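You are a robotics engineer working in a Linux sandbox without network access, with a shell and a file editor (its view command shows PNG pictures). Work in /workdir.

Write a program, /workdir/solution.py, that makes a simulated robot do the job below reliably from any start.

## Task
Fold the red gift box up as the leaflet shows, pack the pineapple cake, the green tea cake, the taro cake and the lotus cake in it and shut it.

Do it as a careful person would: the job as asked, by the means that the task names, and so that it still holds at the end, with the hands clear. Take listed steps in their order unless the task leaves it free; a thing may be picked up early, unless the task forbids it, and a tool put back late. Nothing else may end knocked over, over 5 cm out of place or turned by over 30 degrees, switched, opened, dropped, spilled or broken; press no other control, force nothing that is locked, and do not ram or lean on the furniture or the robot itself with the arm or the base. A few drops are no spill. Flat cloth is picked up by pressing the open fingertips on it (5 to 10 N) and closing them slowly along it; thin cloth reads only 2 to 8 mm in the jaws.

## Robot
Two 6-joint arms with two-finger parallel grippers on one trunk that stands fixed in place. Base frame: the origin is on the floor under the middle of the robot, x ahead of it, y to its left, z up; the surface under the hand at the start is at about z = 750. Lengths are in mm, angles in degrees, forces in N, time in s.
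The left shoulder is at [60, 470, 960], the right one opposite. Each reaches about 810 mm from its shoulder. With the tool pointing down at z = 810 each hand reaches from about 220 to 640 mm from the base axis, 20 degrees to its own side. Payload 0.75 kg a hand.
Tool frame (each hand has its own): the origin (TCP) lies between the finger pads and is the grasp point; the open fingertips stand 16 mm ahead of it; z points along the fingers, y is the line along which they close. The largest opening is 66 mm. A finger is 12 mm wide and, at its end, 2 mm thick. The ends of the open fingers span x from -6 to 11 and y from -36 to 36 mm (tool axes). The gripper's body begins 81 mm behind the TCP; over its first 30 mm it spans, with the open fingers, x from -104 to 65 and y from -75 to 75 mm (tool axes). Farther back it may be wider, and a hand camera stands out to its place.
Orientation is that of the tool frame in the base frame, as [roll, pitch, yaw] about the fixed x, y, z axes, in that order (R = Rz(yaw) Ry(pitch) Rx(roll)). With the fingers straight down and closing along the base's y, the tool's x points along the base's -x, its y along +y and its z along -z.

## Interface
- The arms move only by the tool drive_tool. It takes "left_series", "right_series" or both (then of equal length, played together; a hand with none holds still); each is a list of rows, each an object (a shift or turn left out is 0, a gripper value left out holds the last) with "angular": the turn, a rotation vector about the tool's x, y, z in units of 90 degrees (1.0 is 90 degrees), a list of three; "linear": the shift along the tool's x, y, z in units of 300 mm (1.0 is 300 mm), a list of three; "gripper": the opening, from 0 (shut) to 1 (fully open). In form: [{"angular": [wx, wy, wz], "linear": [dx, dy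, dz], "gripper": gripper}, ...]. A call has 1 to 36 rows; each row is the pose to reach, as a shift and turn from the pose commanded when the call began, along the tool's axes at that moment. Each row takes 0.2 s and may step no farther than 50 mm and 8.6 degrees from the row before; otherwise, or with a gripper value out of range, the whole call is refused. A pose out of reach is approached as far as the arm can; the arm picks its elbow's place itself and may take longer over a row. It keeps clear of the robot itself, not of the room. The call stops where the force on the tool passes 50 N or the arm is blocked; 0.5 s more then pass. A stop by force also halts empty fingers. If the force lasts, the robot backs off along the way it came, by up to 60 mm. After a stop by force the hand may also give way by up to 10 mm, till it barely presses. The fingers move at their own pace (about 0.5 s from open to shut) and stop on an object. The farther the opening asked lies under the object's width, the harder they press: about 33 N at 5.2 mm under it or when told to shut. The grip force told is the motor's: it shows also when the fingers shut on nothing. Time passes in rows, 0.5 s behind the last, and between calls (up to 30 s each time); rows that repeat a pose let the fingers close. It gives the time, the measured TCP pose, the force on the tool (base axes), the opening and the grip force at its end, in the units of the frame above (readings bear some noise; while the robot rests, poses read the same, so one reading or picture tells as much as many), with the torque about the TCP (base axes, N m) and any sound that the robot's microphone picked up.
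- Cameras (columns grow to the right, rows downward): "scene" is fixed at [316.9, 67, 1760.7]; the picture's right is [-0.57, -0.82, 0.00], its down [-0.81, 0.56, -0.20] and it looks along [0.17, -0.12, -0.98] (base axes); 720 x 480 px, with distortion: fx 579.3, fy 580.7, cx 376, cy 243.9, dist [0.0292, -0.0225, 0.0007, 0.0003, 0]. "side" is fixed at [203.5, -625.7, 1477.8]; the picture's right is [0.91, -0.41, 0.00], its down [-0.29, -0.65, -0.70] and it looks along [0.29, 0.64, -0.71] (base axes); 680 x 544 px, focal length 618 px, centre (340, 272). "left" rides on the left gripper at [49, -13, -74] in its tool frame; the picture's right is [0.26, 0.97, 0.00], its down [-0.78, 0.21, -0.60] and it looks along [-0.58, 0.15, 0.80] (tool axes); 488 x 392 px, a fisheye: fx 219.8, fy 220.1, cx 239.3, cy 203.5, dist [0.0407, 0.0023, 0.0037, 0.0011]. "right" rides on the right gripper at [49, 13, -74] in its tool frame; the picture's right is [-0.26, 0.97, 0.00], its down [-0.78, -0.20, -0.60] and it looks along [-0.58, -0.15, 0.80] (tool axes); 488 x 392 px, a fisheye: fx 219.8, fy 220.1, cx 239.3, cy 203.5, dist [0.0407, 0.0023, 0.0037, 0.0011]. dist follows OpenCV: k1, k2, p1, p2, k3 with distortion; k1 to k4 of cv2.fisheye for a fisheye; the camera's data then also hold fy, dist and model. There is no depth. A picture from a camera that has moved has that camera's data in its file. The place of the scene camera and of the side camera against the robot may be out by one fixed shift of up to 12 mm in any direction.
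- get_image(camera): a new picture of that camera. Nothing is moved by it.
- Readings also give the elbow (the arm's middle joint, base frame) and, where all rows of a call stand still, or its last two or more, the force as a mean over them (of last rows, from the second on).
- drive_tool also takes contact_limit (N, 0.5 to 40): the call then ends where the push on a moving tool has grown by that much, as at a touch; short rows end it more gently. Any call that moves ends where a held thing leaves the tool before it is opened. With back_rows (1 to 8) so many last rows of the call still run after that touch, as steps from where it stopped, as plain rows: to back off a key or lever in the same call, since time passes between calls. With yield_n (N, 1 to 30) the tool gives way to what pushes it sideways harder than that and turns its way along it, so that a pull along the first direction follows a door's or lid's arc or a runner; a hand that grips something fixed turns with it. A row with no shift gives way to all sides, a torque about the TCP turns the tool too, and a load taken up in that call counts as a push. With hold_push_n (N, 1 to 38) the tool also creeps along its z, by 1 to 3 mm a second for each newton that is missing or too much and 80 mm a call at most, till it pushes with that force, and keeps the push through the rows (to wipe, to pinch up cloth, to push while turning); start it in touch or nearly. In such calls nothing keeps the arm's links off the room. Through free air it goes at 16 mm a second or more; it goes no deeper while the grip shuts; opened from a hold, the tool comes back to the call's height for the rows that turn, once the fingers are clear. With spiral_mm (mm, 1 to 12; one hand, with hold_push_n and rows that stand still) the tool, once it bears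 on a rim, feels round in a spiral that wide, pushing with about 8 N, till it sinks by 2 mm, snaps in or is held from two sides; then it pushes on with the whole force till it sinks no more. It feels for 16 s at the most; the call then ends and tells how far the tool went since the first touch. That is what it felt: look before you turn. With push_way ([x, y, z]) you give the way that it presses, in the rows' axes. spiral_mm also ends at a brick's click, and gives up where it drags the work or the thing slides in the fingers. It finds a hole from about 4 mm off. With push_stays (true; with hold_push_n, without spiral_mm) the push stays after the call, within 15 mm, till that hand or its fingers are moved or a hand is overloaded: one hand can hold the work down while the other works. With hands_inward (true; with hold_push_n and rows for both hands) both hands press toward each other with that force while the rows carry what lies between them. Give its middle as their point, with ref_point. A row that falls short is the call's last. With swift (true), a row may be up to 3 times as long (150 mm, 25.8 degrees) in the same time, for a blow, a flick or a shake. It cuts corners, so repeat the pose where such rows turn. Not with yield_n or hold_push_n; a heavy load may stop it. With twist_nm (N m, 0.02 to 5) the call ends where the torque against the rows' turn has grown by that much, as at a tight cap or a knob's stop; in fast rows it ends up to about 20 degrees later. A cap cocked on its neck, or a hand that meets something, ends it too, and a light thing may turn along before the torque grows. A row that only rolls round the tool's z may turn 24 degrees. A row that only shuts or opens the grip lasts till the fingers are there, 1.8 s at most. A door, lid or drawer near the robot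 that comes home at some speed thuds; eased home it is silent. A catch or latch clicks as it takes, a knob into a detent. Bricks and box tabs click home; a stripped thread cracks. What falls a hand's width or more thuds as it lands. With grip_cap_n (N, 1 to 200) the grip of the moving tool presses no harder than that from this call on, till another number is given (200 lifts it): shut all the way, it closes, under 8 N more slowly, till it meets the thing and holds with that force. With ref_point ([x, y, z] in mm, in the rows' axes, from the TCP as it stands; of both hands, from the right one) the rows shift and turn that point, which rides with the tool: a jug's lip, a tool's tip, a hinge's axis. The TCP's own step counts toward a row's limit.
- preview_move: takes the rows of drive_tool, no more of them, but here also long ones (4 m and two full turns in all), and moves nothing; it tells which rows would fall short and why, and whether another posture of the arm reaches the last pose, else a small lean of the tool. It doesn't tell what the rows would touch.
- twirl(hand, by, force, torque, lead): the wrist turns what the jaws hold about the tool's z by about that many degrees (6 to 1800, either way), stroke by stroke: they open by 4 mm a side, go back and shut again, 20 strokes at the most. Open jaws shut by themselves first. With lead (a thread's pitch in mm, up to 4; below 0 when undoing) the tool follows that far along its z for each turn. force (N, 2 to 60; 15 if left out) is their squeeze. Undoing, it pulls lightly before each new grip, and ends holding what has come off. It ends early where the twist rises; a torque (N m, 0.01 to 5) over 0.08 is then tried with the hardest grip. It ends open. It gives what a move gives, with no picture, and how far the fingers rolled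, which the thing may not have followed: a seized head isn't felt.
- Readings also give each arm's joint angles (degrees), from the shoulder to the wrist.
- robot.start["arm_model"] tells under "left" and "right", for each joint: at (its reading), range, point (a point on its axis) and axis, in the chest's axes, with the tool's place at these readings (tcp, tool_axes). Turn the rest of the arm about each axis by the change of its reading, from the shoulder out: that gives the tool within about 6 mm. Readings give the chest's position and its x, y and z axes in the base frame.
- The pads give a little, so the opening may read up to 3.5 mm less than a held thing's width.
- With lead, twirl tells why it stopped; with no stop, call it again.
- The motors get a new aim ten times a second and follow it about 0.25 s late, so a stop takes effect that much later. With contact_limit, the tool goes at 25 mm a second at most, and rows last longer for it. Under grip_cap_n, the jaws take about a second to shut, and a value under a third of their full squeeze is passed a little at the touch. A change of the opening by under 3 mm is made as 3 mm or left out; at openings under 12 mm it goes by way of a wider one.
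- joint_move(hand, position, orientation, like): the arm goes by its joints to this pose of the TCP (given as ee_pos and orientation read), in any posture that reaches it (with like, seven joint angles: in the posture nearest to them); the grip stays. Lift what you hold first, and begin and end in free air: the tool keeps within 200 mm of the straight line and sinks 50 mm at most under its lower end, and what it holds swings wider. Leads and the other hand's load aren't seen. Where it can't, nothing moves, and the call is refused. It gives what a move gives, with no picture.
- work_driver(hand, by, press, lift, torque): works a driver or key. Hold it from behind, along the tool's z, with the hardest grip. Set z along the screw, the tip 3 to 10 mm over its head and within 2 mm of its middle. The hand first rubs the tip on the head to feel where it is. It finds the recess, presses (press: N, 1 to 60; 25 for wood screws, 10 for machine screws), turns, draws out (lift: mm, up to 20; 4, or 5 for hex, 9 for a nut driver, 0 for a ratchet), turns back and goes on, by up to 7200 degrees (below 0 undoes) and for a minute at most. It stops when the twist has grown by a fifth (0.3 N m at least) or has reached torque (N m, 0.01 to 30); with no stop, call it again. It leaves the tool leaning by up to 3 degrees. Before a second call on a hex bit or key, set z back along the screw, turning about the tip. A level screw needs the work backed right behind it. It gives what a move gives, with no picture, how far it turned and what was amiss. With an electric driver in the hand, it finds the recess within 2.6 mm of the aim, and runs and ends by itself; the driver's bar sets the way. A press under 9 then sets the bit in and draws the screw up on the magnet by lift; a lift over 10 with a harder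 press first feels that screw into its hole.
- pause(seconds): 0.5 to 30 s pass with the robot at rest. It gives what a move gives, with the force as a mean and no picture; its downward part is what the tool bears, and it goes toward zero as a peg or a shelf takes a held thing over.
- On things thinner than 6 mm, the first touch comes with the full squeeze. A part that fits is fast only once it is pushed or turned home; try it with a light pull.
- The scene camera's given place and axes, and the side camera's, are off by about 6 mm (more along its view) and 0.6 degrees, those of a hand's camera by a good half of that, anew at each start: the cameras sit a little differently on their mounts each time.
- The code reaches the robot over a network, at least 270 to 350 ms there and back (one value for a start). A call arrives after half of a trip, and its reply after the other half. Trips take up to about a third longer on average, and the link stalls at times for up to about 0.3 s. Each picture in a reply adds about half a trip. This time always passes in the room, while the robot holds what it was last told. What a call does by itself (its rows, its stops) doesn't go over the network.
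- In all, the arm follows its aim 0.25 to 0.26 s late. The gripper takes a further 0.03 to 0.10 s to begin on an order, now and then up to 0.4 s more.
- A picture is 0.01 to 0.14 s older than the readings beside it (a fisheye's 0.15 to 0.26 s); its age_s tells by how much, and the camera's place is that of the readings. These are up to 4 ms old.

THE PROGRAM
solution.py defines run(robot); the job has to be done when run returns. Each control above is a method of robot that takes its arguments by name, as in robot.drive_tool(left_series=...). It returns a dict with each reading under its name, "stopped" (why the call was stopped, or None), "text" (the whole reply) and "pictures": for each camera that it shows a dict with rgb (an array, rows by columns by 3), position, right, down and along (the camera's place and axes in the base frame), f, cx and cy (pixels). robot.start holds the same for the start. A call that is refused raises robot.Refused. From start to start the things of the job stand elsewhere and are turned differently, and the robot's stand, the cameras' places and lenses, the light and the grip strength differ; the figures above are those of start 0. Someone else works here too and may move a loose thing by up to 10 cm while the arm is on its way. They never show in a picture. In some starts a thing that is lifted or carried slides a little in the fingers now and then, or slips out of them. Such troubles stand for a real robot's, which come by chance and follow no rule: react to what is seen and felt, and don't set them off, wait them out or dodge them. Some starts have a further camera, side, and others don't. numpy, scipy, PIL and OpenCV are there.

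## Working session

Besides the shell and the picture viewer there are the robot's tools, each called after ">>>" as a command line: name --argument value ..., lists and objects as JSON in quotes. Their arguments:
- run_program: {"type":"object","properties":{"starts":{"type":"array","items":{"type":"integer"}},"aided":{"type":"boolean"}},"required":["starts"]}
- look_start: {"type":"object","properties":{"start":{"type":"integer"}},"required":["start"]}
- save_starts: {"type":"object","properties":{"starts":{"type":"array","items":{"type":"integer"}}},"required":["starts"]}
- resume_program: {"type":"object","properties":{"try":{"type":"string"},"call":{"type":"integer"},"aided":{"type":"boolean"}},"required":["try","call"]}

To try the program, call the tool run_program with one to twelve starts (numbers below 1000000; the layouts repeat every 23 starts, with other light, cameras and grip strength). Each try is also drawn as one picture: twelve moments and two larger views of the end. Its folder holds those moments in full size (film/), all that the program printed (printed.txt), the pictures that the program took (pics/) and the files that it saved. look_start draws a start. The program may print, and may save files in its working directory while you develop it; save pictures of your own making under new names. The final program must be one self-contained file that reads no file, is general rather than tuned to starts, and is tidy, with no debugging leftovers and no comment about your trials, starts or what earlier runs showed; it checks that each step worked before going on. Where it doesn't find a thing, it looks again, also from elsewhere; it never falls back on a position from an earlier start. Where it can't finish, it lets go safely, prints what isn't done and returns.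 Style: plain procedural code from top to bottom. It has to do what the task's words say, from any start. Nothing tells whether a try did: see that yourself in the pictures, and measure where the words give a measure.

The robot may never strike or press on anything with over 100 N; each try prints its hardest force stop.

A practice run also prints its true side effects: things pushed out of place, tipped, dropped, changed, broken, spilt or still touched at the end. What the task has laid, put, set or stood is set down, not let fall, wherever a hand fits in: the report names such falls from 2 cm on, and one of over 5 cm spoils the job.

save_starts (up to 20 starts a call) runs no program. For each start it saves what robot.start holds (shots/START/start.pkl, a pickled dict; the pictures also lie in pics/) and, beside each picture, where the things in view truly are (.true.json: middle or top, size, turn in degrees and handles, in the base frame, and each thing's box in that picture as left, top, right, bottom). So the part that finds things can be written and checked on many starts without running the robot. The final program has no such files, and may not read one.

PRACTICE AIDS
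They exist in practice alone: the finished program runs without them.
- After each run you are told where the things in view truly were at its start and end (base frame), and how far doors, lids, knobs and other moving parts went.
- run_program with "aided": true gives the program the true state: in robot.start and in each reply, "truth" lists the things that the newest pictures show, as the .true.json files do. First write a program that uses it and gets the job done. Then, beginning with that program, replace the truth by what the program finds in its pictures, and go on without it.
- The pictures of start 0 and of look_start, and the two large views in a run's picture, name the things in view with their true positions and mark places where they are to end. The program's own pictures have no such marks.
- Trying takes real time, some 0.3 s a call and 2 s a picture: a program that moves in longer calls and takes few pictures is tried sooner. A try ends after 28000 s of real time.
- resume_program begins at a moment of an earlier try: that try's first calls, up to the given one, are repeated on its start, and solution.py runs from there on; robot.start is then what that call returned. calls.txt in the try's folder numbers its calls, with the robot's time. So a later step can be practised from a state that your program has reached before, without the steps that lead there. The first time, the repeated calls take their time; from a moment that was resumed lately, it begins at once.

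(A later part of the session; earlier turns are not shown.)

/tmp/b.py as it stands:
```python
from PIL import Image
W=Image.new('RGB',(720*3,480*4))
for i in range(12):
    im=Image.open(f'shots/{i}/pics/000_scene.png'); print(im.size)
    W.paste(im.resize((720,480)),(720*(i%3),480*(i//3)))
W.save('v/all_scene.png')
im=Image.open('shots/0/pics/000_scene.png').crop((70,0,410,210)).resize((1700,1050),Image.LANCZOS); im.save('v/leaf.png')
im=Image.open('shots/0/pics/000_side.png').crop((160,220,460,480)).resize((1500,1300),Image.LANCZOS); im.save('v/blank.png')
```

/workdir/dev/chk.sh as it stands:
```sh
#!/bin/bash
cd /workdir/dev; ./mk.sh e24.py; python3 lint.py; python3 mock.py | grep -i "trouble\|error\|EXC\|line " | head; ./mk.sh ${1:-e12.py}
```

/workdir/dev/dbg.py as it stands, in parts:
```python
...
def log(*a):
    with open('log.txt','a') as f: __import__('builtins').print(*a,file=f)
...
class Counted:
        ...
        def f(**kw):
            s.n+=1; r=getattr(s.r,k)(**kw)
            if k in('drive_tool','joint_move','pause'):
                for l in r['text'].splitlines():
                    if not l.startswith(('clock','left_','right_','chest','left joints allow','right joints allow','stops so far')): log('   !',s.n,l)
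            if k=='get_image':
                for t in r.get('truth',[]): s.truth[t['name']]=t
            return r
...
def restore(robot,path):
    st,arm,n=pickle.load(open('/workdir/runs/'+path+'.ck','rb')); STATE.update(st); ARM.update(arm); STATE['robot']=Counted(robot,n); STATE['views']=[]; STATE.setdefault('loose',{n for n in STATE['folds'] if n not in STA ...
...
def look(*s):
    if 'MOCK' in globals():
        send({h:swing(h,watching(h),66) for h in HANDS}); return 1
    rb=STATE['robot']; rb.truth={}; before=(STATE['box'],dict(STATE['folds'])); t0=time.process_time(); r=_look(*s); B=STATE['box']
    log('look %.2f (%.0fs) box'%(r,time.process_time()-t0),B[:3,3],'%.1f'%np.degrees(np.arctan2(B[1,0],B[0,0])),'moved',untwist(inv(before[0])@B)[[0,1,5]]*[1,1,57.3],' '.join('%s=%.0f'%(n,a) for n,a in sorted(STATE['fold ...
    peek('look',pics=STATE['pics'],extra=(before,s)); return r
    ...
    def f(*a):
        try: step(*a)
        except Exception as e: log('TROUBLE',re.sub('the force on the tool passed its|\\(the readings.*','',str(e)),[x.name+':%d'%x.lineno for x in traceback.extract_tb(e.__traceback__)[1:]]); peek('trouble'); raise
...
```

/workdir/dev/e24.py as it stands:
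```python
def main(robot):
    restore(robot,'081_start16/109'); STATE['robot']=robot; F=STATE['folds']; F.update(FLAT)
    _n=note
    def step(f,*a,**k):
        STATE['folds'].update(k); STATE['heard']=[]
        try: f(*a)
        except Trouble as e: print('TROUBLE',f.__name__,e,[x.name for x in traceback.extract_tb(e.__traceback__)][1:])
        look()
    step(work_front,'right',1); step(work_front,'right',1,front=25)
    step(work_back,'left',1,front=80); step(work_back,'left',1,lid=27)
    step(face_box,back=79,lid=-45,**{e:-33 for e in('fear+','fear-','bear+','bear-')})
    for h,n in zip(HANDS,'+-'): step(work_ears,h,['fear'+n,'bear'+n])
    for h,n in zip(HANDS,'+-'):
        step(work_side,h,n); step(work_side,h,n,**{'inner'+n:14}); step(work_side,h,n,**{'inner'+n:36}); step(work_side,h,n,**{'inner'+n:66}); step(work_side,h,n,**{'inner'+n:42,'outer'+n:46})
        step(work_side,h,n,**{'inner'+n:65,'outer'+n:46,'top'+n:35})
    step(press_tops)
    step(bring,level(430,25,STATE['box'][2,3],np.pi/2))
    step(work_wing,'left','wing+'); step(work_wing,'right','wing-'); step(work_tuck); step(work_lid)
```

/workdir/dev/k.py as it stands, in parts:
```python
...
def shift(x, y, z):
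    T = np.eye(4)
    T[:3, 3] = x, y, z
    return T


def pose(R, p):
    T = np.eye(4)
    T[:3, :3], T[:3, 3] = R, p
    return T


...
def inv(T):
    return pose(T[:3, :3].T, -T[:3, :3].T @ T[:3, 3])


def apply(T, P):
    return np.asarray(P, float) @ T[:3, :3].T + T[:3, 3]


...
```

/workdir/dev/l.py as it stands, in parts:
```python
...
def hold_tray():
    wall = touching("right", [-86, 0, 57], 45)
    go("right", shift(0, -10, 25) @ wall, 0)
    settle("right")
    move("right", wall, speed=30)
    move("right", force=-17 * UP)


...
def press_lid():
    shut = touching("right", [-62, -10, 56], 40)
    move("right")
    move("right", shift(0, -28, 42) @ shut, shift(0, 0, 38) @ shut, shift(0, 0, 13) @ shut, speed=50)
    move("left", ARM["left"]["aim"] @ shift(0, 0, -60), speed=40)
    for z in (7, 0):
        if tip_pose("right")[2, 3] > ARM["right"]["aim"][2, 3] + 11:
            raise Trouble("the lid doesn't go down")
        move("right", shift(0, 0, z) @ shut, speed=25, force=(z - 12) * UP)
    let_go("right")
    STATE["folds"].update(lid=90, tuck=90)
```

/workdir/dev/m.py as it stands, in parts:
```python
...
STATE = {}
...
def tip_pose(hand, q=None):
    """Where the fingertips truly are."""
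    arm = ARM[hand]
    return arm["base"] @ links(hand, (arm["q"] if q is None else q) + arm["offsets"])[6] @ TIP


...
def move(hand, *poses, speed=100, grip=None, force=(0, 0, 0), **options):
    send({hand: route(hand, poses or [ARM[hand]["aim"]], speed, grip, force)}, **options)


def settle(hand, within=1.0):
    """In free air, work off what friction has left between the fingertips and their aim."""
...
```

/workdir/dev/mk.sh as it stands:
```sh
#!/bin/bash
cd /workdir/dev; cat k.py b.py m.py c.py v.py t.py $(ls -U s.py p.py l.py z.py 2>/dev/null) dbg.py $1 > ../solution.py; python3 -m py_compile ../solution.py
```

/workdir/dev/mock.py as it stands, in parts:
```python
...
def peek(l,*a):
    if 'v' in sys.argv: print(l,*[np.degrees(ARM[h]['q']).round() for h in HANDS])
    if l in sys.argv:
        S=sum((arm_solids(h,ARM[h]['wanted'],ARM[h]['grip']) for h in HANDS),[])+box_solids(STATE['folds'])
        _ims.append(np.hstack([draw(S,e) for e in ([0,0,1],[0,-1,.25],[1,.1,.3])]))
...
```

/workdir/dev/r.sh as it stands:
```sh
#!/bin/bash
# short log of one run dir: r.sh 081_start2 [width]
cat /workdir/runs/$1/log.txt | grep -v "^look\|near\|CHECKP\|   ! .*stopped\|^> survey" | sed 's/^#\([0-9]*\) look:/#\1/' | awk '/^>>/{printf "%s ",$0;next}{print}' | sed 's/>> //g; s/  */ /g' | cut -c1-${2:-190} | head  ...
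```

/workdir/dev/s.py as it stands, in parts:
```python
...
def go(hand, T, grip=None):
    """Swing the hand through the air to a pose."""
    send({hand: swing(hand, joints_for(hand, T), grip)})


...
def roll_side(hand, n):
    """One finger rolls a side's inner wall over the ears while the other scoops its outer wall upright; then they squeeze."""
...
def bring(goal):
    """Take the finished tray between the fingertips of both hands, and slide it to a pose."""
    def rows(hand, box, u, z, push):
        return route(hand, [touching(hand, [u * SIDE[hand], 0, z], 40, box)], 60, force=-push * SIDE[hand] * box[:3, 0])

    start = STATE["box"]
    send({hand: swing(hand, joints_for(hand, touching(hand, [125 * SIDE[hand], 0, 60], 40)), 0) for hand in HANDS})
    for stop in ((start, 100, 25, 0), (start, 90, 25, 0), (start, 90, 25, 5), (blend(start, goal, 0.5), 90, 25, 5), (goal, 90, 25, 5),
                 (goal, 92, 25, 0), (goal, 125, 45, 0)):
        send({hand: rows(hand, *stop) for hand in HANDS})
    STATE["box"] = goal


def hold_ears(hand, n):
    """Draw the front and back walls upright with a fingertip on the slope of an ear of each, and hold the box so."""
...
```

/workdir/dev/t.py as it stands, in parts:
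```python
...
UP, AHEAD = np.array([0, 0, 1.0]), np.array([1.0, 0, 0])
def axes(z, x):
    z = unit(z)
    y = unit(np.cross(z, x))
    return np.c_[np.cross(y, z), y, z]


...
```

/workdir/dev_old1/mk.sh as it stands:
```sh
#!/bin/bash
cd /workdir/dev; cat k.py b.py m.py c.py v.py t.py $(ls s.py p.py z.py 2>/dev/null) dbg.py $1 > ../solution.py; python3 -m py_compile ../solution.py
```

>>> resume_program --try "087_start16" --call 543 --aided true

```text
start 16: the program ran to its end; ended at 1223 s after 85 calls; force stops 0; side effects: gift box left roll is still touched; picture: runs/092_start16/film.png
truly, at the start (base frame, mm): red gift box middle [389.0, 74.0, 755.0], turned -69.0 degrees; pineapple cake middle [522.0, 362.0, 764.0], turned -121.0 degrees; red gift box inside top [393.0, 75.0, 756.0], turned -69.0 degrees; green tea cake middle [572.0, 295.0, 764.0], turned 176.0 degrees; taro cake middle [611.0, -94.0, 764.0], turned 42.0 degrees; lotus cake middle [655.0, -180.0, 764.0], turned 140.0 degrees; red gift box left back ear middle [424.0, 204.0, 755.0], turned to 0.0 degrees (shut 90.0, open 0.0); red gift box left inner wall middle [326.0, 236.0, 755.0], turned to 0.0 degrees (shut 90.0, open 0.0); red gift box left wall top middle [337.0, 209.0, 755.0], turned to 0.0 degrees (shut 90.0, open 0.0); red gift box left outer wall middle [347.0, 181.0, 755.0], turned to -0.0 degrees (shut 90.0, open 0.0); red gift box left lid wing middle [504.0, 221.0, 755.0], turned to 0.0 degrees (shut 90.0, open 0.0); red gift box left front ear middle [276.0, 146.0, 755.0], turned to -0.0 degrees (shut 90.0, open 0.0); red gift box back wall middle [464.0, 103.0, 755.0], turned to -0.0 degrees (shut 90.0, open 0.0); red gift box lid middle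 [538.0, 131.0, 755.0], turned to -0.0 degrees (shut 90.0, open 0.0); red gift box front wall middle [314.0, 45.0, 755.0], turned to 0.0 degrees (shut 90.0, open 0.0); red gift box tuck flap middle [608.0, 159.0, 755.0], turned to -0.0 degrees (shut 90.0, open 0.0)
truly, at the end (base frame, mm): red gift box middle [420.0, 21.0, 755.0], turned 93.0 degrees; red gift box left wall top middle [425.0, -63.0, 808.0], turned to 94.7 degrees (shut 90.0, open 0.0); red gift box left lid wing middle [424.0, -56.0, 787.0], turned to 87.7 degrees (shut 90.0, open 0.0); red gift box left outer wall middle [425.0, -67.0, 782.0], turned to 89.8 degrees (shut 90.0, open 0.0); red gift box left inner wall middle [425.0, -60.0, 781.0], turned to 85.5 degrees (shut 90.0, open 0.0); red gift box lid middle [419.0, 21.0, 807.0], turned to 91.2 degrees (shut 90.0, open 0.0); red gift box back wall middle [367.0, 19.0, 782.0], turned to 90.3 degrees (shut 90.0, open 0.0); red gift box front wall middle [475.0, 24.0, 781.0], turned to 89.4 degrees (shut 90.0, open 0.0); red gift box right lid wing middle [416.0, 99.0, 787.0], turned to 88.8 degrees (shut 90.0, open 0.0); red gift box right wall top middle [416.0, 106.0, 808.0], turned to 92.5 degrees (shut 90.0, open 0.0); red gift box right inner wall middle [416.0, 103.0, 782.0], turned to 86.7 degrees (shut 90.0, open 0.0); red gift box right outer wall middle [416.0, 110.0, 782.0], turned to 89.5 degrees (shut 90.0, open 0.0); leaflet middle [823.0, 109.0, 886.0], turned -82.0 degrees
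truly, parts that move: red gift box left back ear turns from 90 (shut) to 0 (open) degrees: 0 at the start, 0 to 0 on the way, 0 at the end; red gift box left inner wall turns from 90 (shut) to 0 (open) degrees: 0 at the start, 0 to 85.6 on the way, 85.5 at the end; red gift box left wall top turns from 90 (shut) to 0 (open) degrees: 0 at the start, 0 to 94.9 on the way, 94.7 at the end; red gift box left outer wall turns from 90 (shut) to 0 (open) degrees: -0 at the start, -0 to 90.5 on the way, 89.8 at the end; red gift box left lid wing turns from 90 (shut) to 0 (open) degrees: 0 at the start, 0 to 88.9 on the way, 87.7 at the end; red gift box left front ear turns from 90 (shut) to 0 (open) degrees: -0 at the start, -0 to -0 on the way, -0 at the end; red gift box back wall turns from 90 (shut) to 0 (open) degrees: -0 at the start, -0 to 90.4 on the way, 90.3 at the end; red gift box lid turns from 90 (shut) to 0 (open) degrees: -0 at the start, -29.3 to 91.2 on the way, 91.2 at the end
```

```bash
cd /workdir/dev; cut -c1-130 ../runs/092_start16/log.txt | tail -30
```

```text
look 0.57 (2s) box [430.6  25.1 753.6] 89.8 moved [-0.   0.3 -0. ] back=89 bear+=90 bear-=90 fear+=90 fear-=90 front=91 inner+=90 
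#0 look: inner+=87 inner-=86 lid=-29 outer+=90 outer-=90 top+=93 top-=94 tuck=48 wing+=87 wing-=87 | box 430 21 755 89 t0
look 0.64 (3s) box [422.3  25.3 753.6] 93.1 moved [0.2 8.3 3.3] back=90 bear+=90 bear-=90 fear+=90 fear-=90 front=91 inner+=90 inn
#1 look: back=90 front=89 lid=91 tuck=88 wing+=89 wing-=89 | box 421 21 755 93 t0
CHECKPOINT shut call 569
top 15 57.0(6) 56.6(14) 56.6(14) 56.6(16) 56.6(20) 56.6(28)
#2 up:  | box None
lid z [420.0, 22.0, 807.0]
top 30 57.0(7) 56.9(11) 56.8(14) 56.7(18) 56.7(20) 56.7(25)
#3 up:  | box None
lid z [420.0, 21.0, 807.0]
top 55 60.4(7) 60.3(12) 60.6(15) 60.5(18) 60.4(24) 60.3(29)
#4 up:  | box None
lid z [420.0, 22.0, 807.0]
top 45 57.2(9) 57.0(14) 56.9(16) 57.0(18) 56.9(20) 56.6(26)
#5 up:  | box None
lid z [417.0, 20.0, 812.0]
CHECKPOINT end call 628
```

```bash
cd /workdir/dev; cat > e26.py <<'E'
def main(robot):
    restore(robot,'092_start16/shut')
    look("lid tuck")
    for tilt in (15,30,35,38,40,42,50):
      for name,p in (('top',[-86,0,57]),('lid',[-55,-15,55])):
        T=pose(axes([0,np.tan(np.radians(tilt)),-1],-AHEAD),apply(STATE['box'],p))
        go('right',shift(0,0,25)@T,0); settle('right'); move('right',shift(0,0,3)@T,speed=25)
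        zs=[]
        for F in (6,12,18,24,32):
            move('right',T,force=-F*UP); zs.append('%.1f(%.0f)'%((tip_pose('right')-STATE['box'])[2,3],STATE['reply']['right_contact_force'][2]))
        u=(inv(STATE['box'])@tip_pose('right'))[0,3]
        move('right',T); move('right',shift(0,0,14)@T,speed=25)
        peek('up',('left','scene'))
        b=STATE['robot'].truth.get('red gift box lid')
        log(name,tilt,*zs,'u %.1f'%u,'lid z',b['centre'])
        if b['centre'][2]>809: 
            move('right',T); return
E
./mk.sh e26.py
```

```text
(no output)
```

>>> resume_program --try "092_start16" --call 569 --aided true

```text
start 16: the program ran to its end; ended at 1371 s after 186 calls; force stops 0; side effects: gift box lid is still touched; picture: runs/093_start16/film.png
truly, at the start (base frame, mm): red gift box middle [389.0, 74.0, 755.0], turned -69.0 degrees; pineapple cake middle [522.0, 362.0, 764.0], turned -121.0 degrees; red gift box inside top [393.0, 75.0, 756.0], turned -69.0 degrees; green tea cake middle [572.0, 295.0, 764.0], turned 176.0 degrees; taro cake middle [611.0, -94.0, 764.0], turned 42.0 degrees; lotus cake middle [655.0, -180.0, 764.0], turned 140.0 degrees; red gift box left back ear middle [424.0, 204.0, 755.0], turned to 0.0 degrees (shut 90.0, open 0.0); red gift box left inner wall middle [326.0, 236.0, 755.0], turned to 0.0 degrees (shut 90.0, open 0.0); red gift box left wall top middle [337.0, 209.0, 755.0], turned to 0.0 degrees (shut 90.0, open 0.0); red gift box left outer wall middle [347.0, 181.0, 755.0], turned to -0.0 degrees (shut 90.0, open 0.0); red gift box left lid wing middle [504.0, 221.0, 755.0], turned to 0.0 degrees (shut 90.0, open 0.0); red gift box left front ear middle [276.0,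 146.0, 755.0], turned to -0.0 degrees (shut 90.0, open 0.0); red gift box back wall middle [464.0, 103.0, 755.0], turned to -0.0 degrees (shut 90.0, open 0.0); red gift box lid middle [538.0, 131.0, 755.0], turned to -0.0 degrees (shut 90.0, open 0.0); red gift box front wall middle [314.0, 45.0, 755.0], turned to 0.0 degrees (shut 90.0, open 0.0); red gift box tuck flap middle [608.0, 159.0, 755.0], turned to -0.0 degrees (shut 90.0, open 0.0)
truly, at the end (base frame, mm): red gift box left wall top middle [423.0, -59.0, 808.0], turned to 93.6 degrees (shut 90.0, open 0.0); red gift box left lid wing middle [422.0, -52.0, 786.0], turned to 88.8 degrees (shut 90.0, open 0.0); red gift box left inner wall middle [423.0, -56.0, 782.0], turned to 85.7 degrees (shut 90.0, open 0.0); red gift box left outer wall middle [423.0, -63.0, 782.0], turned to 89.5 degrees (shut 90.0, open 0.0); red gift box left back ear middle [393.0, -60.0, 780.0], turned to 89.5 degrees (shut 90.0, open 0.0); red gift box lid middle [419.0, 26.0, 806.0], turned to 91.5 degrees (shut 90.0, open 0.0); red gift box front wall middle [474.0, 28.0, 781.0], turned to 89.4 degrees (shut 90.0, open 0.0); red gift box back wall middle [366.0, 24.0, 782.0], turned to 91.0 degrees (shut 90.0, open 0.0); red gift box right lid wing middle [416.0, 103.0, 786.0], turned to 88.8 degrees (shut 90.0, open 0.0); red gift box right inner wall middle [417.0, 107.0, 782.0], turned to 86.7 degrees (shut 90.0, open 0.0); red gift box right wall top middle [417.0, 111.0, 808.0], turned to 92.5 degrees (shut 90.0, open 0.0); red gift box right outer wall middle [417.0, 114.0, 782.0], turned to 89.5 degrees (shut 90.0, open 0.0); leaflet middle [823.0, 109.0, 886.0], turned -82.0 degrees
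truly, parts that move: red gift box left back ear turns from 90 (shut) to 0 (open) degrees: 0 at the start, 0 to 89.5 on the way, 89.5 at the end; red gift box left inner wall turns from 90 (shut) to 0 (open) degrees: 0 at the start, 0 to 85.7 on the way, 85.7 at the end; red gift box left wall top turns from 90 (shut) to 0 (open) degrees: 0 at the start, 0 to 93.6 on the way, 93.6 at the end; red gift box left outer wall turns from 90 (shut) to 0 (open) degrees: -0 at the start, -0 to 90.5 on the way, 89.5 at the end; red gift box left lid wing turns from 90 (shut) to 0 (open) degrees: 0 at the start, 0 to 88.9 on the way, 88.8 at the end; red gift box left front ear turns from 90 (shut) to 0 (open) degrees: -0 at the start, -0 to -0 on the way, -0 at the end; red gift box back wall turns from 90 (shut) to 0 (open) degrees: -0 at the start, -0 to 91.1 on the way, 91 at the end; red gift box lid turns from 90 (shut) to 0 (open) degrees: -0 at the start, -29.3 to 91.5 on the way, 91.5 at the end
```

```bash
cd /workdir/dev; grep -v "^#" ../runs/093_start16/log.txt | cut -c1-130 | tail -30
```

```text
look 0.65 (2s) box [422.4  25.  753.6] 93.0 moved [-0.2 -0.  -0. ] back=90 bear+=90 bear-=90 fear+=90 fear-=90 front=91 inner+=90 
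top 15 56.8(11) 56.7(15) 56.7(20) 56.7(26) 56.7(30) u -85.9 lid z [420.0, 22.0, 807.0]
lid 15 54.0(9) 54.0(14) 53.9(21) 53.9(26) 54.0(29) u -57.5 lid z [420.0, 22.0, 806.0]
top 30 56.7(7) 56.7(13) 56.8(18) 56.7(26) 56.7(32) u -87.3 lid z [420.0, 23.0, 806.0]
lid 30 54.5(9) 54.3(14) 54.3(21) 54.3(24) 54.3(31) u -55.0 lid z [419.0, 22.0, 806.0]
top 35 55.9(9) 55.8(14) 55.1(19) 55.2(25) 55.2(31) u -88.6 lid z [420.0, 24.0, 806.0]
lid 35 54.6(10) 54.4(14) 54.4(19) 54.4(23) 54.3(30) u -55.3 lid z [419.0, 25.0, 806.0]
top 38 54.8(6) 43.0(2) 35.8(1) 28.3(2) 17.7(1) u -103.1 lid z [419.0, 25.0, 806.0]
lid 38 54.5(10) 54.4(15) 54.4(18) 54.4(22) 54.4(30) u -54.1 lid z [419.0, 26.0, 806.0]
top 40 48.2(2) 41.0(1) 32.8(2) 24.7(2) 15.8(2) u -101.0 lid z [419.0, 26.0, 806.0]
lid 40 54.4(7) 54.3(12) 54.2(17) 54.1(24) 54.1(27) u -55.7 lid z [420.0, 25.0, 806.0]
top 42 50.3(2) 41.6(1) 34.3(2) 25.9(2) 17.8(1) u -102.5 lid z [420.0, 25.0, 806.0]
lid 42 54.6(8) 54.3(16) 54.2(22) 54.2(26) 54.2(33) u -56.2 lid z [420.0, 25.0, 806.0]
top 50 49.8(1) 44.0(2) 36.0(1) 26.7(2) 17.6(2) u -100.7 lid z [420.0, 26.0, 806.0]
lid 50 54.6(9) 54.4(14) 54.0(20) 54.0(23) 54.0(32) u -55.2 lid z [419.0, 26.0, 814.0]
CHECKPOINT end call 755
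```

```bash
cd /workdir/dev
python3 - <<'E'
s=open('l.py').read()
s=s.replace('[-86, 0, 57], 45','[-85, 0, 57], 38').replace('[-62, -10, 56], 40','[-64, -10, 56], 38').replace('shift(0, -28, 42) @ shut, shift(0, 0, 38) @ shut','shift(0, -26, 38) @ shut, shift(0, 0, 34) @ shut')
open('l.py','w').write(s)
s=open('s.py').read()
s=s.replace('90, 25, 5)','90, 25, 4)')
open('s.py','w').write(s)
E
./chk.sh; grep -n "near\|park" ../runs/086_start1/log.txt | head -40 | cut -c1-120
```

```text
undefined set() unused set()
choose_grasp unused {'size'}
5:>> 54 park pineapple
6:  near pineapple [379. 406.] err [ 1.3 -1. ] 1 
7:TROUBLE the pineapple cake isn't in the fingers ['park:1334', 'pick:1322']
10:>> 81 park pineapple
11:  near pineapple [319. 380.] err [ 0.9 -1.6] 0 
12:>> 96 park taro
13:  near taro [ 392. -128.] err [ 3.3 -1.6] 0 
14:>> 112 park green tea
15:  near green tea [506. 408.] err [2.3 0.6] 0 
16:>> 127 park lotus
17:  near lotus [ 565. -108.] err [ -5.  -27.3] 28 
18:  near lotus [542. -89.] err [-27.7  -7.5] 2 (33.0, 22.0, 54.0)
19:  near lotus [563. -96.] err [ -6.8 -15.4] -1 (33.0, 22.0, 54.0)
20:  near lotus [571. -80.] err [1.4 0.7] 1 
21:  near lotus [ 565. -108.] err [ -5.1 -27.3] 27 
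22:TROUBLE the lotus cake doesn't stay in its place ['park:1334', 'pick:1313']
25:>> 162 park lotus
26:  near lotus [ 565. -108.] err [ -4.6 -27.5] 26 
27:  near lotus [542. -88.] err [-27.7  -7.2] 3 (33.0, 22.0, 54.0)
28:  near lotus [562. -96.] err [ -8.4 -15. ] 2 (33.0, 22.0, 54.0)
29:  near lotus [571. -81.] err [1.1 0. ] 0 
30:  near lotus [555. -82.] err [-15.3  -1.4] 5 
31:TROUBLE the lotus cake doesn't stay in its place ['park:1334', 'pick:1313']
34:>> 197 park lotus
35:  near lotus [554. -82.] err [-16.   -0.9] 3 
36:  near lotus [573. -82.] err [ 2.5 -1.3] -1 
37:  near lotus [ 565. -108.] err [ -4.9 -27.5] 27 
38:  near lotus [542. -89.] err [-27.9  -8.2] 3 (33.0, 22.0, 54.0)
39:  near lotus [561. -96.] err [ -8.7 -15. ] 2 (33.0, 22.0, 54.0)
40:TROUBLE the lotus cake doesn't stay in its place ['park:1334', 'pick:1313']
43:>> 230 park lotus
44:  near lotus [ 565. -109.] err [ -4.5 -28.1] 28 
45:  near lotus [563. -89.] err [-6.7 -8.1] -1 
46:  near lotus [572. -97.] err [  2.1 -15.8] 2 
107:  near taro [ 369. -336.] err [1.3 0.1] -1 
111:  near lotus [ 488. -287.] err [2.5 0. ] 0 
112:  near lotus [ 487. -287.] err [2. 0.] 0 
116:  near pineapple [339. 441.] err [ 1.7 -0.2] 0 
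120:  near green tea [365. 546.] err [-0.9  2.6] 1 
```

>>> run_program --starts '[16,12,13,15]' --aided true

```text
start 16: the program ran to its end; ended at 1170 s after 577 calls; force stops 0; side effects: none; picture: runs/094_start16/film.png
truly, at the start (base frame, mm): red gift box middle [389.0, 74.0, 755.0], turned -69.0 degrees; pineapple cake middle [522.0, 362.0, 764.0], turned -121.0 degrees; red gift box inside top [393.0, 75.0, 756.0], turned -69.0 degrees; green tea cake middle [572.0, 295.0, 764.0], turned 176.0 degrees; taro cake middle [611.0, -94.0, 764.0], turned 42.0 degrees; lotus cake middle [655.0, -180.0, 764.0], turned 140.0 degrees; red gift box left back ear middle [424.0, 204.0, 755.0], turned to 0.0 degrees (shut 90.0, open 0.0); red gift box left inner wall middle [326.0, 236.0, 755.0], turned to 0.0 degrees (shut 90.0, open 0.0); red gift box left wall top middle [337.0, 209.0, 755.0], turned to 0.0 degrees (shut 90.0, open 0.0); red gift box left outer wall middle [347.0, 181.0, 755.0], turned to -0.0 degrees (shut 90.0, open 0.0); red gift box left lid wing middle [504.0, 221.0, 755.0], turned to 0.0 degrees (shut 90.0, open 0.0); red gift box left front ear middle [276.0, 146.0, 755.0], turned to -0.0 degrees (shut 90.0, open 0.0); red gift box back wall middle [464.0, 103.0, 755.0], turned to -0.0 degrees (shut 90.0, open 0.0); red gift box lid middle [538.0, 131.0, 755.0], turned to -0.0 degrees (shut 90.0, open 0.0); red gift box front wall middle [314.0, 45.0, 755.0], turned to 0.0 degrees (shut 90.0, open 0.0); red gift box tuck flap middle [608.0, 159.0, 755.0], turned to -0.0 degrees (shut 90.0, open 0.0)
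truly, at the end (base frame, mm): red gift box left wall top middle [421.0, -70.0, 808.0], turned to 93.6 degrees (shut 90.0, open 0.0); red gift box right wall top middle [422.0, 101.0, 808.0], turned to 84.0 degrees (shut 90.0, open 0.0); red gift box left outer wall middle [421.0, -73.0, 782.0], turned to 89.5 degrees (shut 90.0, open 0.0); red gift box left lid wing middle [420.0, -62.0, 786.0], turned to 88.8 degrees (shut 90.0, open 0.0); red gift box left inner wall middle [421.0, -66.0, 782.0], turned to 85.6 degrees (shut 90.0, open 0.0); red gift box right outer wall middle [422.0, 104.0, 782.0], turned to 89.5 degrees (shut 90.0, open 0.0); red gift box right lid wing middle [422.0, 93.0, 786.0], turned to 88.8 degrees (shut 90.0, open 0.0); red gift box right inner wall middle [422.0, 97.0, 783.0], turned to 95.2 degrees (shut 90.0, open 0.0); red gift box lid middle [421.0, 16.0, 806.0], turned to 91.5 degrees (shut 90.0, open 0.0); red gift box back wall middle [368.0, 16.0, 782.0], turned to 91.0 degrees (shut 90.0, open 0.0); red gift box front wall middle [476.0, 15.0, 781.0], turned to 89.3 degrees (shut 90.0, open 0.0); leaflet middle [823.0, 109.0, 886.0], turned -82.0 degrees
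truly, parts that move: red gift box left back ear turns from 90 (shut) to 0 (open) degrees: 0 at the start, -34.3 to 161.4 on the way, 89.5 at the end; red gift box left inner wall turns from 90 (shut) to 0 (open) degrees: 0 at the start, 0 to 107 on the way, 85.6 at the end; red gift box left wall top turns from 90 (shut) to 0 (open) degrees: 0 at the start, 0 to 99.2 on the way, 93.6 at the end; red gift box left outer wall turns from 90 (shut) to 0 (open) degrees: -0 at the start, -0 to 90.5 on the way, 89.5 at the end; red gift box left lid wing turns from 90 (shut) to 0 (open) degrees: 0 at the start, 0 to 94.4 on the way, 88.8 at the end; red gift box left front ear turns from 90 (shut) to 0 (open) degrees: -0 at the start, -62.7 to 152.9 on the way, 89.5 at the end; red gift box back wall turns from 90 (shut) to 0 (open) degrees: -0 at the start, -0 to 159.9 on the way, 91 at the end; red gift box lid turns from 90 (shut) to 0 (open) degrees: -0 at the start, -99.3 to 91.5 on the way, 91.5 at the end

start 12: the program ran to its end; ended at 1191 s after 597 calls; force stops 0; side effects: none; picture: runs/094_start12/film.png
truly, at the start (base frame, mm): red gift box middle [402.0, 71.0, 747.0], turned -165.0 degrees; pineapple cake middle [416.0, 259.0, 757.0], turned -19.0 degrees; red gift box inside top [403.0, 67.0, 749.0], turned -165.0 degrees; green tea cake middle [322.0, 255.0, 757.0], turned -136.0 degrees; taro cake middle [494.0, -397.0, 757.0], turned 37.0 degrees; lotus cake middle [283.0, -105.0, 757.0], turned 113.0 degrees; red gift box front wall middle [381.0, 149.0, 747.0], turned to 0.0 degrees (shut 90.0, open 0.0); red gift box right back ear middle [318.0, -34.0, 747.0], turned to 0.0 degrees (shut 90.0, open 0.0);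 red gift box right lid wing middle [351.0, -109.0, 747.0], turned to 0.0 degrees (shut 90.0, open 0.0); red gift box left front ear middle [485.0, 176.0, 747.0], turned to -0.0 degrees (shut 90.0, open 0.0); red gift box right front ear middle [276.0, 119.0, 747.0], turned to -0.0 degrees (shut 90.0, open 0.0); red gift box right wall top middle [262.0, 33.0, 747.0], turned to 0.0 degrees (shut 90.0, open 0.0); red gift box right inner wall middle [234.0, 25.0, 747.0], turned to 0.0 degrees (shut 90.0, open 0.0); red gift box right outer wall middle [291.0, 41.0, 747.0], turned to -0.0 degrees (shut 90.0, open 0.0); red gift box left outer wall middle [513.0, 102.0, 747.0], turned to -0.0 degrees (shut 90.0, open 0.0); red gift box back wall middle [423.0, -7.0, 747.0], turned to -0.0 degrees (shut 90.0, open 0.0)
truly, at the end (base frame, mm): red gift box middle [405.0, -1.0, 747.0], turned 89.0 degrees; pineapple cake middle [458.0, 335.0, 757.0], turned -19.0 degrees; red gift box inside top [401.0, -1.0, 749.0], turned 89.0 degrees; green tea cake middle [338.0, 336.0, 757.0], turned -135.0 degrees; taro cake middle [494.0, -397.0, 757.0], turned 37.0 degrees; lotus cake middle [340.0, -337.0, 757.0], turned 113.0 degrees; red gift box right inner wall middle [407.0, 131.0, 803.0], turned to 38.7 degrees (shut 90.0, open 0.0); red gift box left inner wall middle [402.0, -175.0, 749.0], turned to -0.1 degrees (shut 90.0, open 0.0); red gift box right wall top middle [407.0, 136.0, 775.0], turned to 38.2 degrees (shut 90.0, open 0.0); red gift box left wall top middle [403.0, -146.0, 748.0], turned to -0.0 degrees (shut 90.0, open 0.0); red gift box right lid wing middle [290.0, 97.0, 823.0], turned to -0.4 degrees (shut 90.0, open 0.0); red gift box left lid wing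 middle [288.0, -95.0, 824.0], turned to 1.2 degrees (shut 90.0, open 0.0); red gift box right outer wall middle [406.0, 111.0, 759.0], turned to 27.3 degrees (shut 90.0, open 0.0); red gift box left front ear middle [441.0, -91.0, 777.0], turned to 78.8 degrees (shut 90.0, open 0.0); red gift box right front ear middle [443.0, 89.0, 777.0], turned to 78.0 degrees (shut 90.0, open 0.0); red gift box left outer wall middle [403.0, -116.0, 748.0], turned to 1.0 degrees (shut 90.0, open 0.0)
truly, parts that move: red gift box front wall turns from 90 (shut) to 0 (open) degrees: 0 at the start, 0 to 151.2 on the way, 76.7 at the end; red gift box right back ear turns from 90 (shut) to 0 (open) degrees: 0 at the start, -34.6 to 164.8 on the way, 85.2 at the end; red gift box right lid wing turns from 90 (shut) to 0 (open) degrees: 0 at the start, -0.6 to 1.2 on the way, -0.4 at the end; red gift box left front ear turns from 90 (shut) to 0 (open) degrees: -0 at the start, -39.4 to 154.3 on the way, 78.8 at the end; red gift box right front ear turns from 90 (shut) to 0 (open) degrees: -0 at the start, -39.4 to 152.9 on the way, 78 at the end; red gift box right wall top turns from 90 (shut) to 0 (open) degrees: 0 at the start, -2.5 to 145 on the way, 38.2 at the end; red gift box right inner wall turns from 90 (shut) to 0 (open) degrees: 0 at the start, -21 to 120.6 on the way, 38.7 at the end; red gift box right outer wall turns from 90 (shut) to 0 (open) degrees: -0 at the start, -0.2 to 88.8 on the way, 27.3 at the end

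start 13: the program ran to its end; ended at 1243 s after 605 calls; force stops 0; side effects: none; picture: runs/094_start13/film.png
truly, at the start (base frame, mm): red gift box middle [399.0, -41.0, 743.0], turned 28.0 degrees; pineapple cake middle [561.0, 215.0, 753.0], turned -177.0 degrees; red gift box inside top [397.0, -38.0, 745.0], turned 28.0 degrees; green tea cake middle [367.0, 319.0, 753.0], turned -52.0 degrees; taro cake middle [366.0, -259.0, 753.0], turned -147.0 degrees; lotus cake middle [503.0, -405.0, 753.0], turned -41.0 degrees; red gift box left front ear middle [340.0, -161.0, 743.0], turned to -0.0 degrees (shut 90.0, open 0.0); red gift box front wall middle [436.0, -112.0, 743.0], turned to 0.0 degrees (shut 90.0, open 0.0); red gift box left outer wall middle [297.0, -94.0, 743.0], turned to -0.0 degrees (shut 90.0, open 0.0); red gift box lid middle [326.0, 100.0, 743.0], turned to -0.0 degrees (shut 90.0, open 0.0); red gift box tuck flap middle [291.0, 167.0, 743.0], turned to -0.0 degrees (shut 90.0, open 0.0); red gift box left wall top middle [271.0, -108.0, 743.0], turned to 0.0 degrees (shut 90.0, open 0.0); red gift box left inner wall middle [245.0, -122.0, 743.0], turned to 0.0 degrees (shut 90.0, open 0.0); red gift box right lid wing middle [410.0, 146.0, 743.0], turned to 0.0 degrees (shut 90.0, open 0.0); red gift box back wall middle [362.0, 30.0, 743.0], turned to -0.0 degrees (shut 90.0, open 0.0); red gift box left lid wing middle [240.0, 57.0, 743.0], turned to 0.0 degrees (shut 90.0, open 0.0)
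truly, at the end (base frame, mm): red gift box right wall top middle [422.0, 112.0, 796.0], turned to 93.5 degrees (shut 90.0, open 0.0); red gift box left wall top middle [429.0, -59.0, 796.0], turned to 86.2 degrees (shut 90.0, open 0.0); red gift box right outer wall middle [422.0, 115.0, 770.0], turned to 89.5 degrees (shut 90.0, open 0.0); red gift box left outer wall middle [429.0, -62.0, 770.0], turned to 89.5 degrees (shut 90.0, open 0.0); red gift box right lid wing middle [422.0, 104.0, 775.0], turned to 88.8 degrees (shut 90.0, open 0.0); red gift box left lid wing middle [428.0, -51.0, 775.0], turned to 88.8 degrees (shut 90.0, open 0.0); red gift box left inner wall middle [429.0, -55.0, 771.0], turned to 93.0 degrees (shut 90.0, open 0.0); red gift box right inner wall middle [422.0, 108.0, 770.0], turned to 85.7 degrees (shut 90.0, open 0.0); red gift box lid middle [425.0, 26.0, 794.0], turned to 91.5 degrees (shut 90.0, open 0.0); red gift box back wall middle [372.0, 24.0, 770.0], turned to 91.0 degrees (shut 90.0, open 0.0); red gift box front wall middle [480.0, 29.0, 769.0], turned to 89.2 degrees (shut 90.0, open 0.0); leaflet middle [793.0, -58.0, 874.0], turned -79.0 degrees
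truly, parts that move: red gift box left front ear turns from 90 (shut) to 0 (open) degrees: -0 at the start, -35.9 to 152.2 on the way, 89.5 at the end; red gift box front wall turns from 90 (shut) to 0 (open) degrees: 0 at the start, 0 to 150.3 on the way, 89.2 at the end; red gift box left outer wall turns from 90 (shut) to 0 (open) degrees: -0 at the start, -0 to 90.5 on the way, 89.5 at the end; red gift box lid turns from 90 (shut) to 0 (open) degrees: -0 at the start, -95.8 to 91.5 on the way, 91.5 at the end; red gift box tuck flap turns from 90 (shut) to 0 (open) degrees: -0 at the start, -1.5 to 116 on the way, 88 at the end; red gift box left wall top turns from 90 (shut) to 0 (open) degrees: 0 at the start, 0 to 98.8 on the way, 86.2 at the end; red gift box left inner wall turns from 90 (shut) to 0 (open) degrees: 0 at the start, 0 to 109.8 on the way, 93 at the end; red gift box right lid wing turns from 90 (shut) to 0 (open) degrees: 0 at the start, 0 to 96.8 on the way, 88.8 at the end

start 15: the program ran to its end; ended at 1407 s after 702 calls; force stops 1, the hardest at 50 N; side effects: none; picture: runs/094_start15/film.png
truly, at the start (base frame, mm): red gift box middle [284.0, -51.0, 746.0], turned -125.0 degrees; pineapple cake middle [546.0, 19.0, 755.0], turned 162.0 degrees; red gift box inside top [287.0, -54.0, 747.0], turned -125.0 degrees; green tea cake middle [319.0, 355.0, 755.0], turned -17.0 degrees; taro cake middle [531.0, -360.0, 755.0], turned 35.0 degrees; lotus cake middle [359.0, -400.0, 755.0], turned 155.0 degrees; red gift box right lid wing middle [359.0, -223.0, 746.0], turned to 0.0 degrees (shut 90.0, open 0.0); red gift box tuck flap middle [475.0, -187.0, 746.0], turned to -0.0 degrees (shut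 90.0, open 0.0); red gift box left outer wall middle [351.0, 42.0, 746.0], turned to -0.0 degrees (shut 90.0, open 0.0); red gift box left wall top middle [368.0, 67.0, 746.0], turned to 0.0 degrees (shut 90.0, open 0.0); red gift box left inner wall middle [385.0, 91.0, 746.0], turned to 0.0 degrees (shut 90.0, open 0.0); red gift box left front ear middle [282.0, 83.0, 746.0], turned to -0.0 degrees (shut 90.0, open 0.0); red gift box left back ear middle [411.0, -9.0, 746.0], turned to 0.0 degrees (shut 90.0, open 0.0); red gift box lid middle [414.0, -144.0, 746.0], turned to -0.0 degrees (shut 90.0, open 0.0); red gift box right back ear middle [286.0, -186.0, 746.0], turned to 0.0 degrees (shut 90.0, open 0.0); red gift box front wall middle [219.0, -5.0, 746.0], turned to 0.0 degrees (shut 90.0, open 0.0)
truly, at the end (base frame, mm): red gift box right wall top middle [423.0, 105.0, 799.0], turned to 93.4 degrees (shut 90.0, open 0.0); red gift box left wall top middle [425.0, -66.0, 799.0], turned to 93.2 degrees (shut 90.0, open 0.0); red gift box right outer wall middle [423.0, 108.0, 773.0], turned to 89.5 degrees (shut 90.0, open 0.0); red gift box right lid wing middle [423.0, 97.0, 777.0], turned to 88.8 degrees (shut 90.0, open 0.0); red gift box right inner wall middle [423.0, 101.0, 773.0], turned to 85.8 degrees (shut 90.0, open 0.0); red gift box left outer wall middle [425.0, -69.0, 773.0], turned to 89.5 degrees (shut 90.0, open 0.0); red gift box left lid wing middle [424.0, -58.0, 777.0], turned to 88.8 degrees (shut 90.0, open 0.0); red gift box left inner wall middle [425.0, -62.0, 773.0], turned to 86.0 degrees (shut 90.0, open 0.0); red gift box lid middle [423.0, 19.0, 797.0], turned to 91.3 degrees (shut 90.0, open 0.0); red gift box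 back wall middle [370.0, 19.0, 773.0], turned to 91.2 degrees (shut 90.0, open 0.0); red gift box front wall middle [478.0, 20.0, 772.0], turned to 89.3 degrees (shut 90.0, open 0.0); leaflet middle [721.0, -157.0, 877.0], turned -85.0 degrees
truly, parts that move: red gift box right lid wing turns from 90 (shut) to 0 (open) degrees: 0 at the start, -0.4 to 93.3 on the way, 88.8 at the end; red gift box tuck flap turns from 90 (shut) to 0 (open) degrees: -0 at the start, -1.5 to 115.4 on the way, 88.2 at the end; red gift box left outer wall turns from 90 (shut) to 0 (open) degrees: -0 at the start, -0 to 90.6 on the way, 89.5 at the end; red gift box left wall top turns from 90 (shut) to 0 (open) degrees: 0 at the start, -2.3 to 95 on the way, 93.2 at the end; red gift box left inner wall turns from 90 (shut) to 0 (open) degrees: 0 at the start, 0 to 126 on the way, 86 at the end; red gift box left front ear turns from 90 (shut) to 0 (open) degrees: -0 at the start, -63.7 to 154.2 on the way, 89.5 at the end; red gift box left back ear turns from 90 (shut) to 0 (open) degrees: 0 at the start, -73.5 to 162.4 on the way, 89.5 at the end; red gift box lid turns from 90 (shut) to 0 (open) degrees: -0 at the start, -98.9 to 91.3 on the way, 91.3 at the end
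```

```bash
cd /workdir/dev; for s in 12 15; do echo "=== $s"; ./r.sh 094_start$s 150 | sed -n '/fold_side left/,/press_tops/p'; done; for s in 16 13 15; do grep -h "TROUBLE" ../runs/094_start$s/log.txt | cut -c1-150; done
```

```text
=== 12
286 fold_side left + 286 work_side left + #14 inner+=33 | box 405 0 747 90 t0
301 work_side left + #15 inner+=26 outer+=43 | box 404 0 747 91 t0
317 work_side left + #16 back=67 inner+=20 lid=-44 top+=49 | box 395 -53 747 90 t0
376 turn_box #17 | box 407 -2 747 90 t0
390 work_side left + TROUBLE the side wall isn't in the fingers ['work_side:1666', 'roll_side:1069']
#18 trouble: bear+=83 bear-=92 fear+=86 fear-=90 inner+=-21 outer+=20 top+=145 | box 410 -8 747 88 t0
#19 bear+=85 bear-=84 fear-=79 inner+=5 top+=84 | box 410 -8 747 89 t0
414 work_side left + #20 back=69 front=75 inner+=69 lid=-47 | box 349 79 747 -31 t0
483 turn_box #21 top+=34 | box 405 -1 747 89 t0
498 work_side left + #22 inner+=27 outer+=40 top+=21 | box 405 -1 747 89 t0
515 work_side left + TROUBLE the side wall isn't in the fingers ['work_side:1666', 'roll_side:1069']
#23 trouble: back=89 bear+=91 fear+=90 fear-=83 inner+=86 outer+=8 top+=84 | box 405 -1 747 89 t0
#24 bear+=85 fear-=79 inner+=43 top+=38 | box 405 -1 747 89 t0
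542 work_side left + #25 inner+=23 outer+=42 top+=21 | box 405 -1 747 89 t0
559 work_side left + TROUBLE the side wall isn't in the fingers ['work_side:1666', 'roll_side:1069']
#26 trouble: bear+=90 bear-=86 fear-=85 inner+=85 outer+=8 top+=84 | box 405 -1 747 89 t0
#27 bear+=85 bear-=84 fear-=79 inner+=39 top+=38 | box 405 -1 747 89 t0
TROUBLE a side wall doesn't click in ['fold_side:1683']
#28 trouble: | box 405 -1 747 89 t0
Not done: roll the left side wall in; roll the right side wa
=== 15
212 fold_side left + 212 work_side left + #10 inner+=36 | box 407 -6 746 90 t0
228 work_side left + #11 inner+=25 outer+=43 | box 407 -5 746 90 t0
244 work_side left + ! 275 heard: click, click
#12 bear+=89 bear-=80 fear+=89 inner+=88 outer+=90 top+=91 | box 402 -7 746 89 t0
294 fold_side right - 294 work_side right - #13 inner-=33 | box 402 -6 746 89 t0
309 work_side right - #14 bear-=84 inner-=29 outer-=40 | box 401 -3 746 89 t0
325 work_side right - ! 355 heard: click, click
#15 bear-=90 fear-=90 inner-=86 lid=-49 outer-=90 top-=93 | box 400 -3 746 89 t0
374 press_tops 381 pack_cakes #16 inner+=86 top+=94 | box 402 23 746 93 t0
TROUBLE the taro cake isn't in the fingers ['park:1358', 'pick:1346']
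TROUBLE stopped in row 17 (left hand): the force on the tool changed by as much as was asked; the commanded pose now lies on the row's line, as far al
TROUBLE stopped in row 5 (right hand): the held thing left the tool; the commanded pose is now the measured one ['pack:1385', 'pick:1344', 'move:380',
TROUBLE stopped in row 7 (right hand): the held thing left the tool; the commanded pose is now the measured one ['pack:1391', 'move:380', 'send:1806',
TROUBLE the green tea cake isn't in the fingers ['pack:1385', 'pick:1346']
```

```bash
cd /workdir/dev; cat > e27.py <<'E'
def main(robot):
    restore(robot,'094_start12/317')
    look("outer+ inner+","front","back")
    hold_ears('right','-')
    STATE['talk']=6; STATE['cams']=('left','right','scene','side')
    try: roll_side('left','+')
    finally: STATE['talk']=0
E
./mk.sh e27.py; grep "^look" ../runs/094_start12/log.txt | sed -n 16,17p | cut -c1-260
```

```text
look 0.83 (1s) box [396.9 -52.1 745.6] 89.7 moved [-52.7   8.9  -0.9] back=67 bear+=91 bear-=85 fear+=84 fear-=81 front=80 inner+=37 lid=-43 outer+=27 top+=35 tuck=-5
look 0.82 (0s) box [408.   -1.1 745.6] 90.3 moved [-1.1 -1.   0.3] back=67 bear+=92 bear-=86 fear+=83 fear-=82 front=80 inner+=37 lid=-43 outer+=26 top+=35 tuck=-4
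```

>>> resume_program --try "094_start12" --call 317 --aided true

```text
start 12: the program ran to its end; ended at 682 s after 64 calls; force stops 0; side effects: gift box right side is still touched; gift box right roll is still touched; gift box right inner is still touched; picture: runs/095_start12/film.png
truly, at the start (base frame, mm): red gift box middle [402.0, 71.0, 747.0], turned -165.0 degrees; pineapple cake middle [416.0, 259.0, 757.0], turned -19.0 degrees; red gift box inside top [403.0, 67.0, 749.0], turned -165.0 degrees; green tea cake middle [322.0, 255.0, 757.0], turned -136.0 degrees; taro cake middle [494.0, -397.0, 757.0], turned 37.0 degrees; lotus cake middle [283.0, -105.0, 757.0], turned 113.0 degrees; red gift box front wall middle [381.0, 149.0, 747.0], turned to 0.0 degrees (shut 90.0, open 0.0); red gift box right back ear middle [318.0, -34.0, 747.0], turned to 0.0 degrees (shut 90.0, open 0.0); red gift box right lid wing middle [351.0, -109.0, 747.0], turned to 0.0 degrees (shut 90.0, open 0.0); red gift box left front ear middle [485.0, 176.0, 747.0], turned to -0.0 degrees (shut 90.0, open 0.0); red gift box right front ear middle [276.0, 119.0, 747.0], turned to -0.0 degrees (shut 90.0, open 0.0); red gift box right wall top middle [262.0, 33.0, 747.0], turned to 0.0 degrees (shut 90.0, open 0.0); red gift box right inner wall middle [234.0, 25.0, 747.0], turned to 0.0 degrees (shut 90.0, open 0.0); red gift box right outer wall middle [291.0, 41.0, 747.0], turned to -0.0 degrees (shut 90.0, open 0.0); red gift box left outer wall middle [513.0, 102.0, 747.0], turned to -0.0 degrees (shut 90.0, open 0.0); red gift box back wall middle [423.0, -7.0, 747.0], turned to -0.0 degrees (shut 90.0, open 0.0)
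truly, at the end (base frame, mm): red gift box middle [402.0, -50.0, 747.0], turned 90.0 degrees; pineapple cake middle [458.0, 335.0, 757.0], turned -19.0 degrees; red gift box inside top [398.0, -50.0, 749.0], turned 90.0 degrees; green tea cake middle [338.0, 336.0, 757.0], turned -135.0 degrees; taro cake middle [494.0, -397.0, 757.0], turned 37.0 degrees; lotus cake middle [340.0, -337.0, 757.0], turned 113.0 degrees; red gift box right wall top middle [401.0, 86.0, 773.0], turned to 67.9 degrees (shut 90.0, open 0.0); red gift box right inner wall middle [401.0, 82.0, 802.0], turned to 7.5 degrees (shut 90.0, open 0.0); red gift box right outer wall middle [401.0, 62.0, 758.0], turned to 24.4 degrees (shut 90.0, open 0.0); red gift box right back ear middle [361.0, 37.0, 779.0], turned to 85.0 degrees (shut 90.0, open 0.0); red gift box left front ear middle [438.0, -140.0, 776.0], turned to 78.6 degrees (shut 90.0, open 0.0); red gift box left back ear middle [362.0, -138.0, 778.0], turned to 83.6 degrees (shut 90.0, open 0.0); red gift box right front ear middle [437.0, 40.0, 776.0], turned to 77.9 degrees (shut 90.0, open 0.0); red gift box front wall middle [460.0, -50.0, 773.0], turned to 79.2 degrees (shut 90.0, open 0.0); red gift box back wall middle [339.0, -51.0, 772.0], turned to 71.5 degrees (shut 90.0, open 0.0); red gift box left outer wall middle [402.0, -165.0, 747.0], turned to 0.2 degrees (shut 90.0, open 0.0)
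truly, parts that move: red gift box front wall turns from 90 (shut) to 0 (open) degrees: 0 at the start, 0 to 151.2 on the way, 79.2 at the end; red gift box right back ear turns from 90 (shut) to 0 (open) degrees: 0 at the start, -34.6 to 164.8 on the way, 85 at the end; red gift box right lid wing turns from 90 (shut) to 0 (open) degrees: 0 at the start, -0.6 to 1.2 on the way, -0.4 at the end; red gift box left front ear turns from 90 (shut) to 0 (open) degrees: -0 at the start, -39.4 to 154.3 on the way, 78.6 at the end; red gift box right front ear turns from 90 (shut) to 0 (open) degrees: -0 at the start, -39.4 to 152.9 on the way, 77.9 at the end; red gift box right wall top turns from 90 (shut) to 0 (open) degrees: 0 at the start, -2.5 to 67.9 on the way, 67.9 at the end; red gift box right inner wall turns from 90 (shut) to 0 (open) degrees: 0 at the start, 0 to 41.8 on the way, 7.5 at the end; red gift box right outer wall turns from 90 (shut) to 0 (open) degrees: -0 at the start, -0 to 88.6 on the way, 24.4 at the end
EXC
```

```bash
cd /workdir/dev; cut -c1-130 ../runs/095_start12/log.txt | sed 's/aim \[[^]]*\]//' | tail -32
```

```text
    l at [223.9  19.8  80.1]  F [1.  2.4 2. ] w 44.0
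#2 t:  | box 404 0 747 91 t0
    l at [183.8  20.8  47.7]  F [2.3 3.3 2. ] w 44.0
#3 t: outer+=15 | box 404 0 747 91 t0
    l at [151.2  21.1  47.2]  F [3.5 3.1 2.3] w 44.0
#4 t: fear+=74 | box 404 0 747 91 t0
    l at [120.1  16.2  52.2]  F [9.2 5.3 5.2] w 44.4
#5 t: fear+=79 inner+=31 outer+=38 top+=2 | box 404 0 747 91 t0
    l at [83.1 25.1 54.3]  F [3.4 3.1 2.7] w 44.0
#6 t: back=73 bear-=84 fear-=79 front=79 top+=-0 | box 401 -37 750 93 t2
    l at [72.4 22.4 49.4]  F [3.2 4.1 0.2] w 41.0
#7 t: outer+=36 | box 403 -48 752 91 t5
    l at [77.7 19.2 32.1]  F [4.1 4.4 1.3] w 41.0
#8 t: outer+=34 | box 403 -49 747 91 t0
    l at [84.4 19.4 20.9]  F [3.6 4.2 1.8] w 22.7
#9 t: inner+=41 outer+=29 top+=4 | box 403 -49 747 91 t0
    l at [83.8 18.8 21.9]  F [7.1 4.5 7.1] w 15.7
#10 t: top+=15 | box 402 -49 747 91 t0
    l at [84.6 17.9 21.9]  F [8.3 6.2 5.6] w 5.4
#11 t: back=72 inner+=8 outer+=24 top+=68 | box 402 -50 747 90 t0
Traceback (most recent call last):
  File "solution.py", line 1793, in run
    try: main(robot)
         ~~~~^^^^^^^
  File "solution.py", line 1847, in main
    try: roll_side('left','+')
         ~~~~~~~~~^^^^^^^^^^^^
  File "solution.py", line 1069, in roll_side
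    raise Trouble("the side wall isn't in the fingers")
<run_path>.Trouble: the side wall isn't in the fingers

CHECKPOINT end call 381
```

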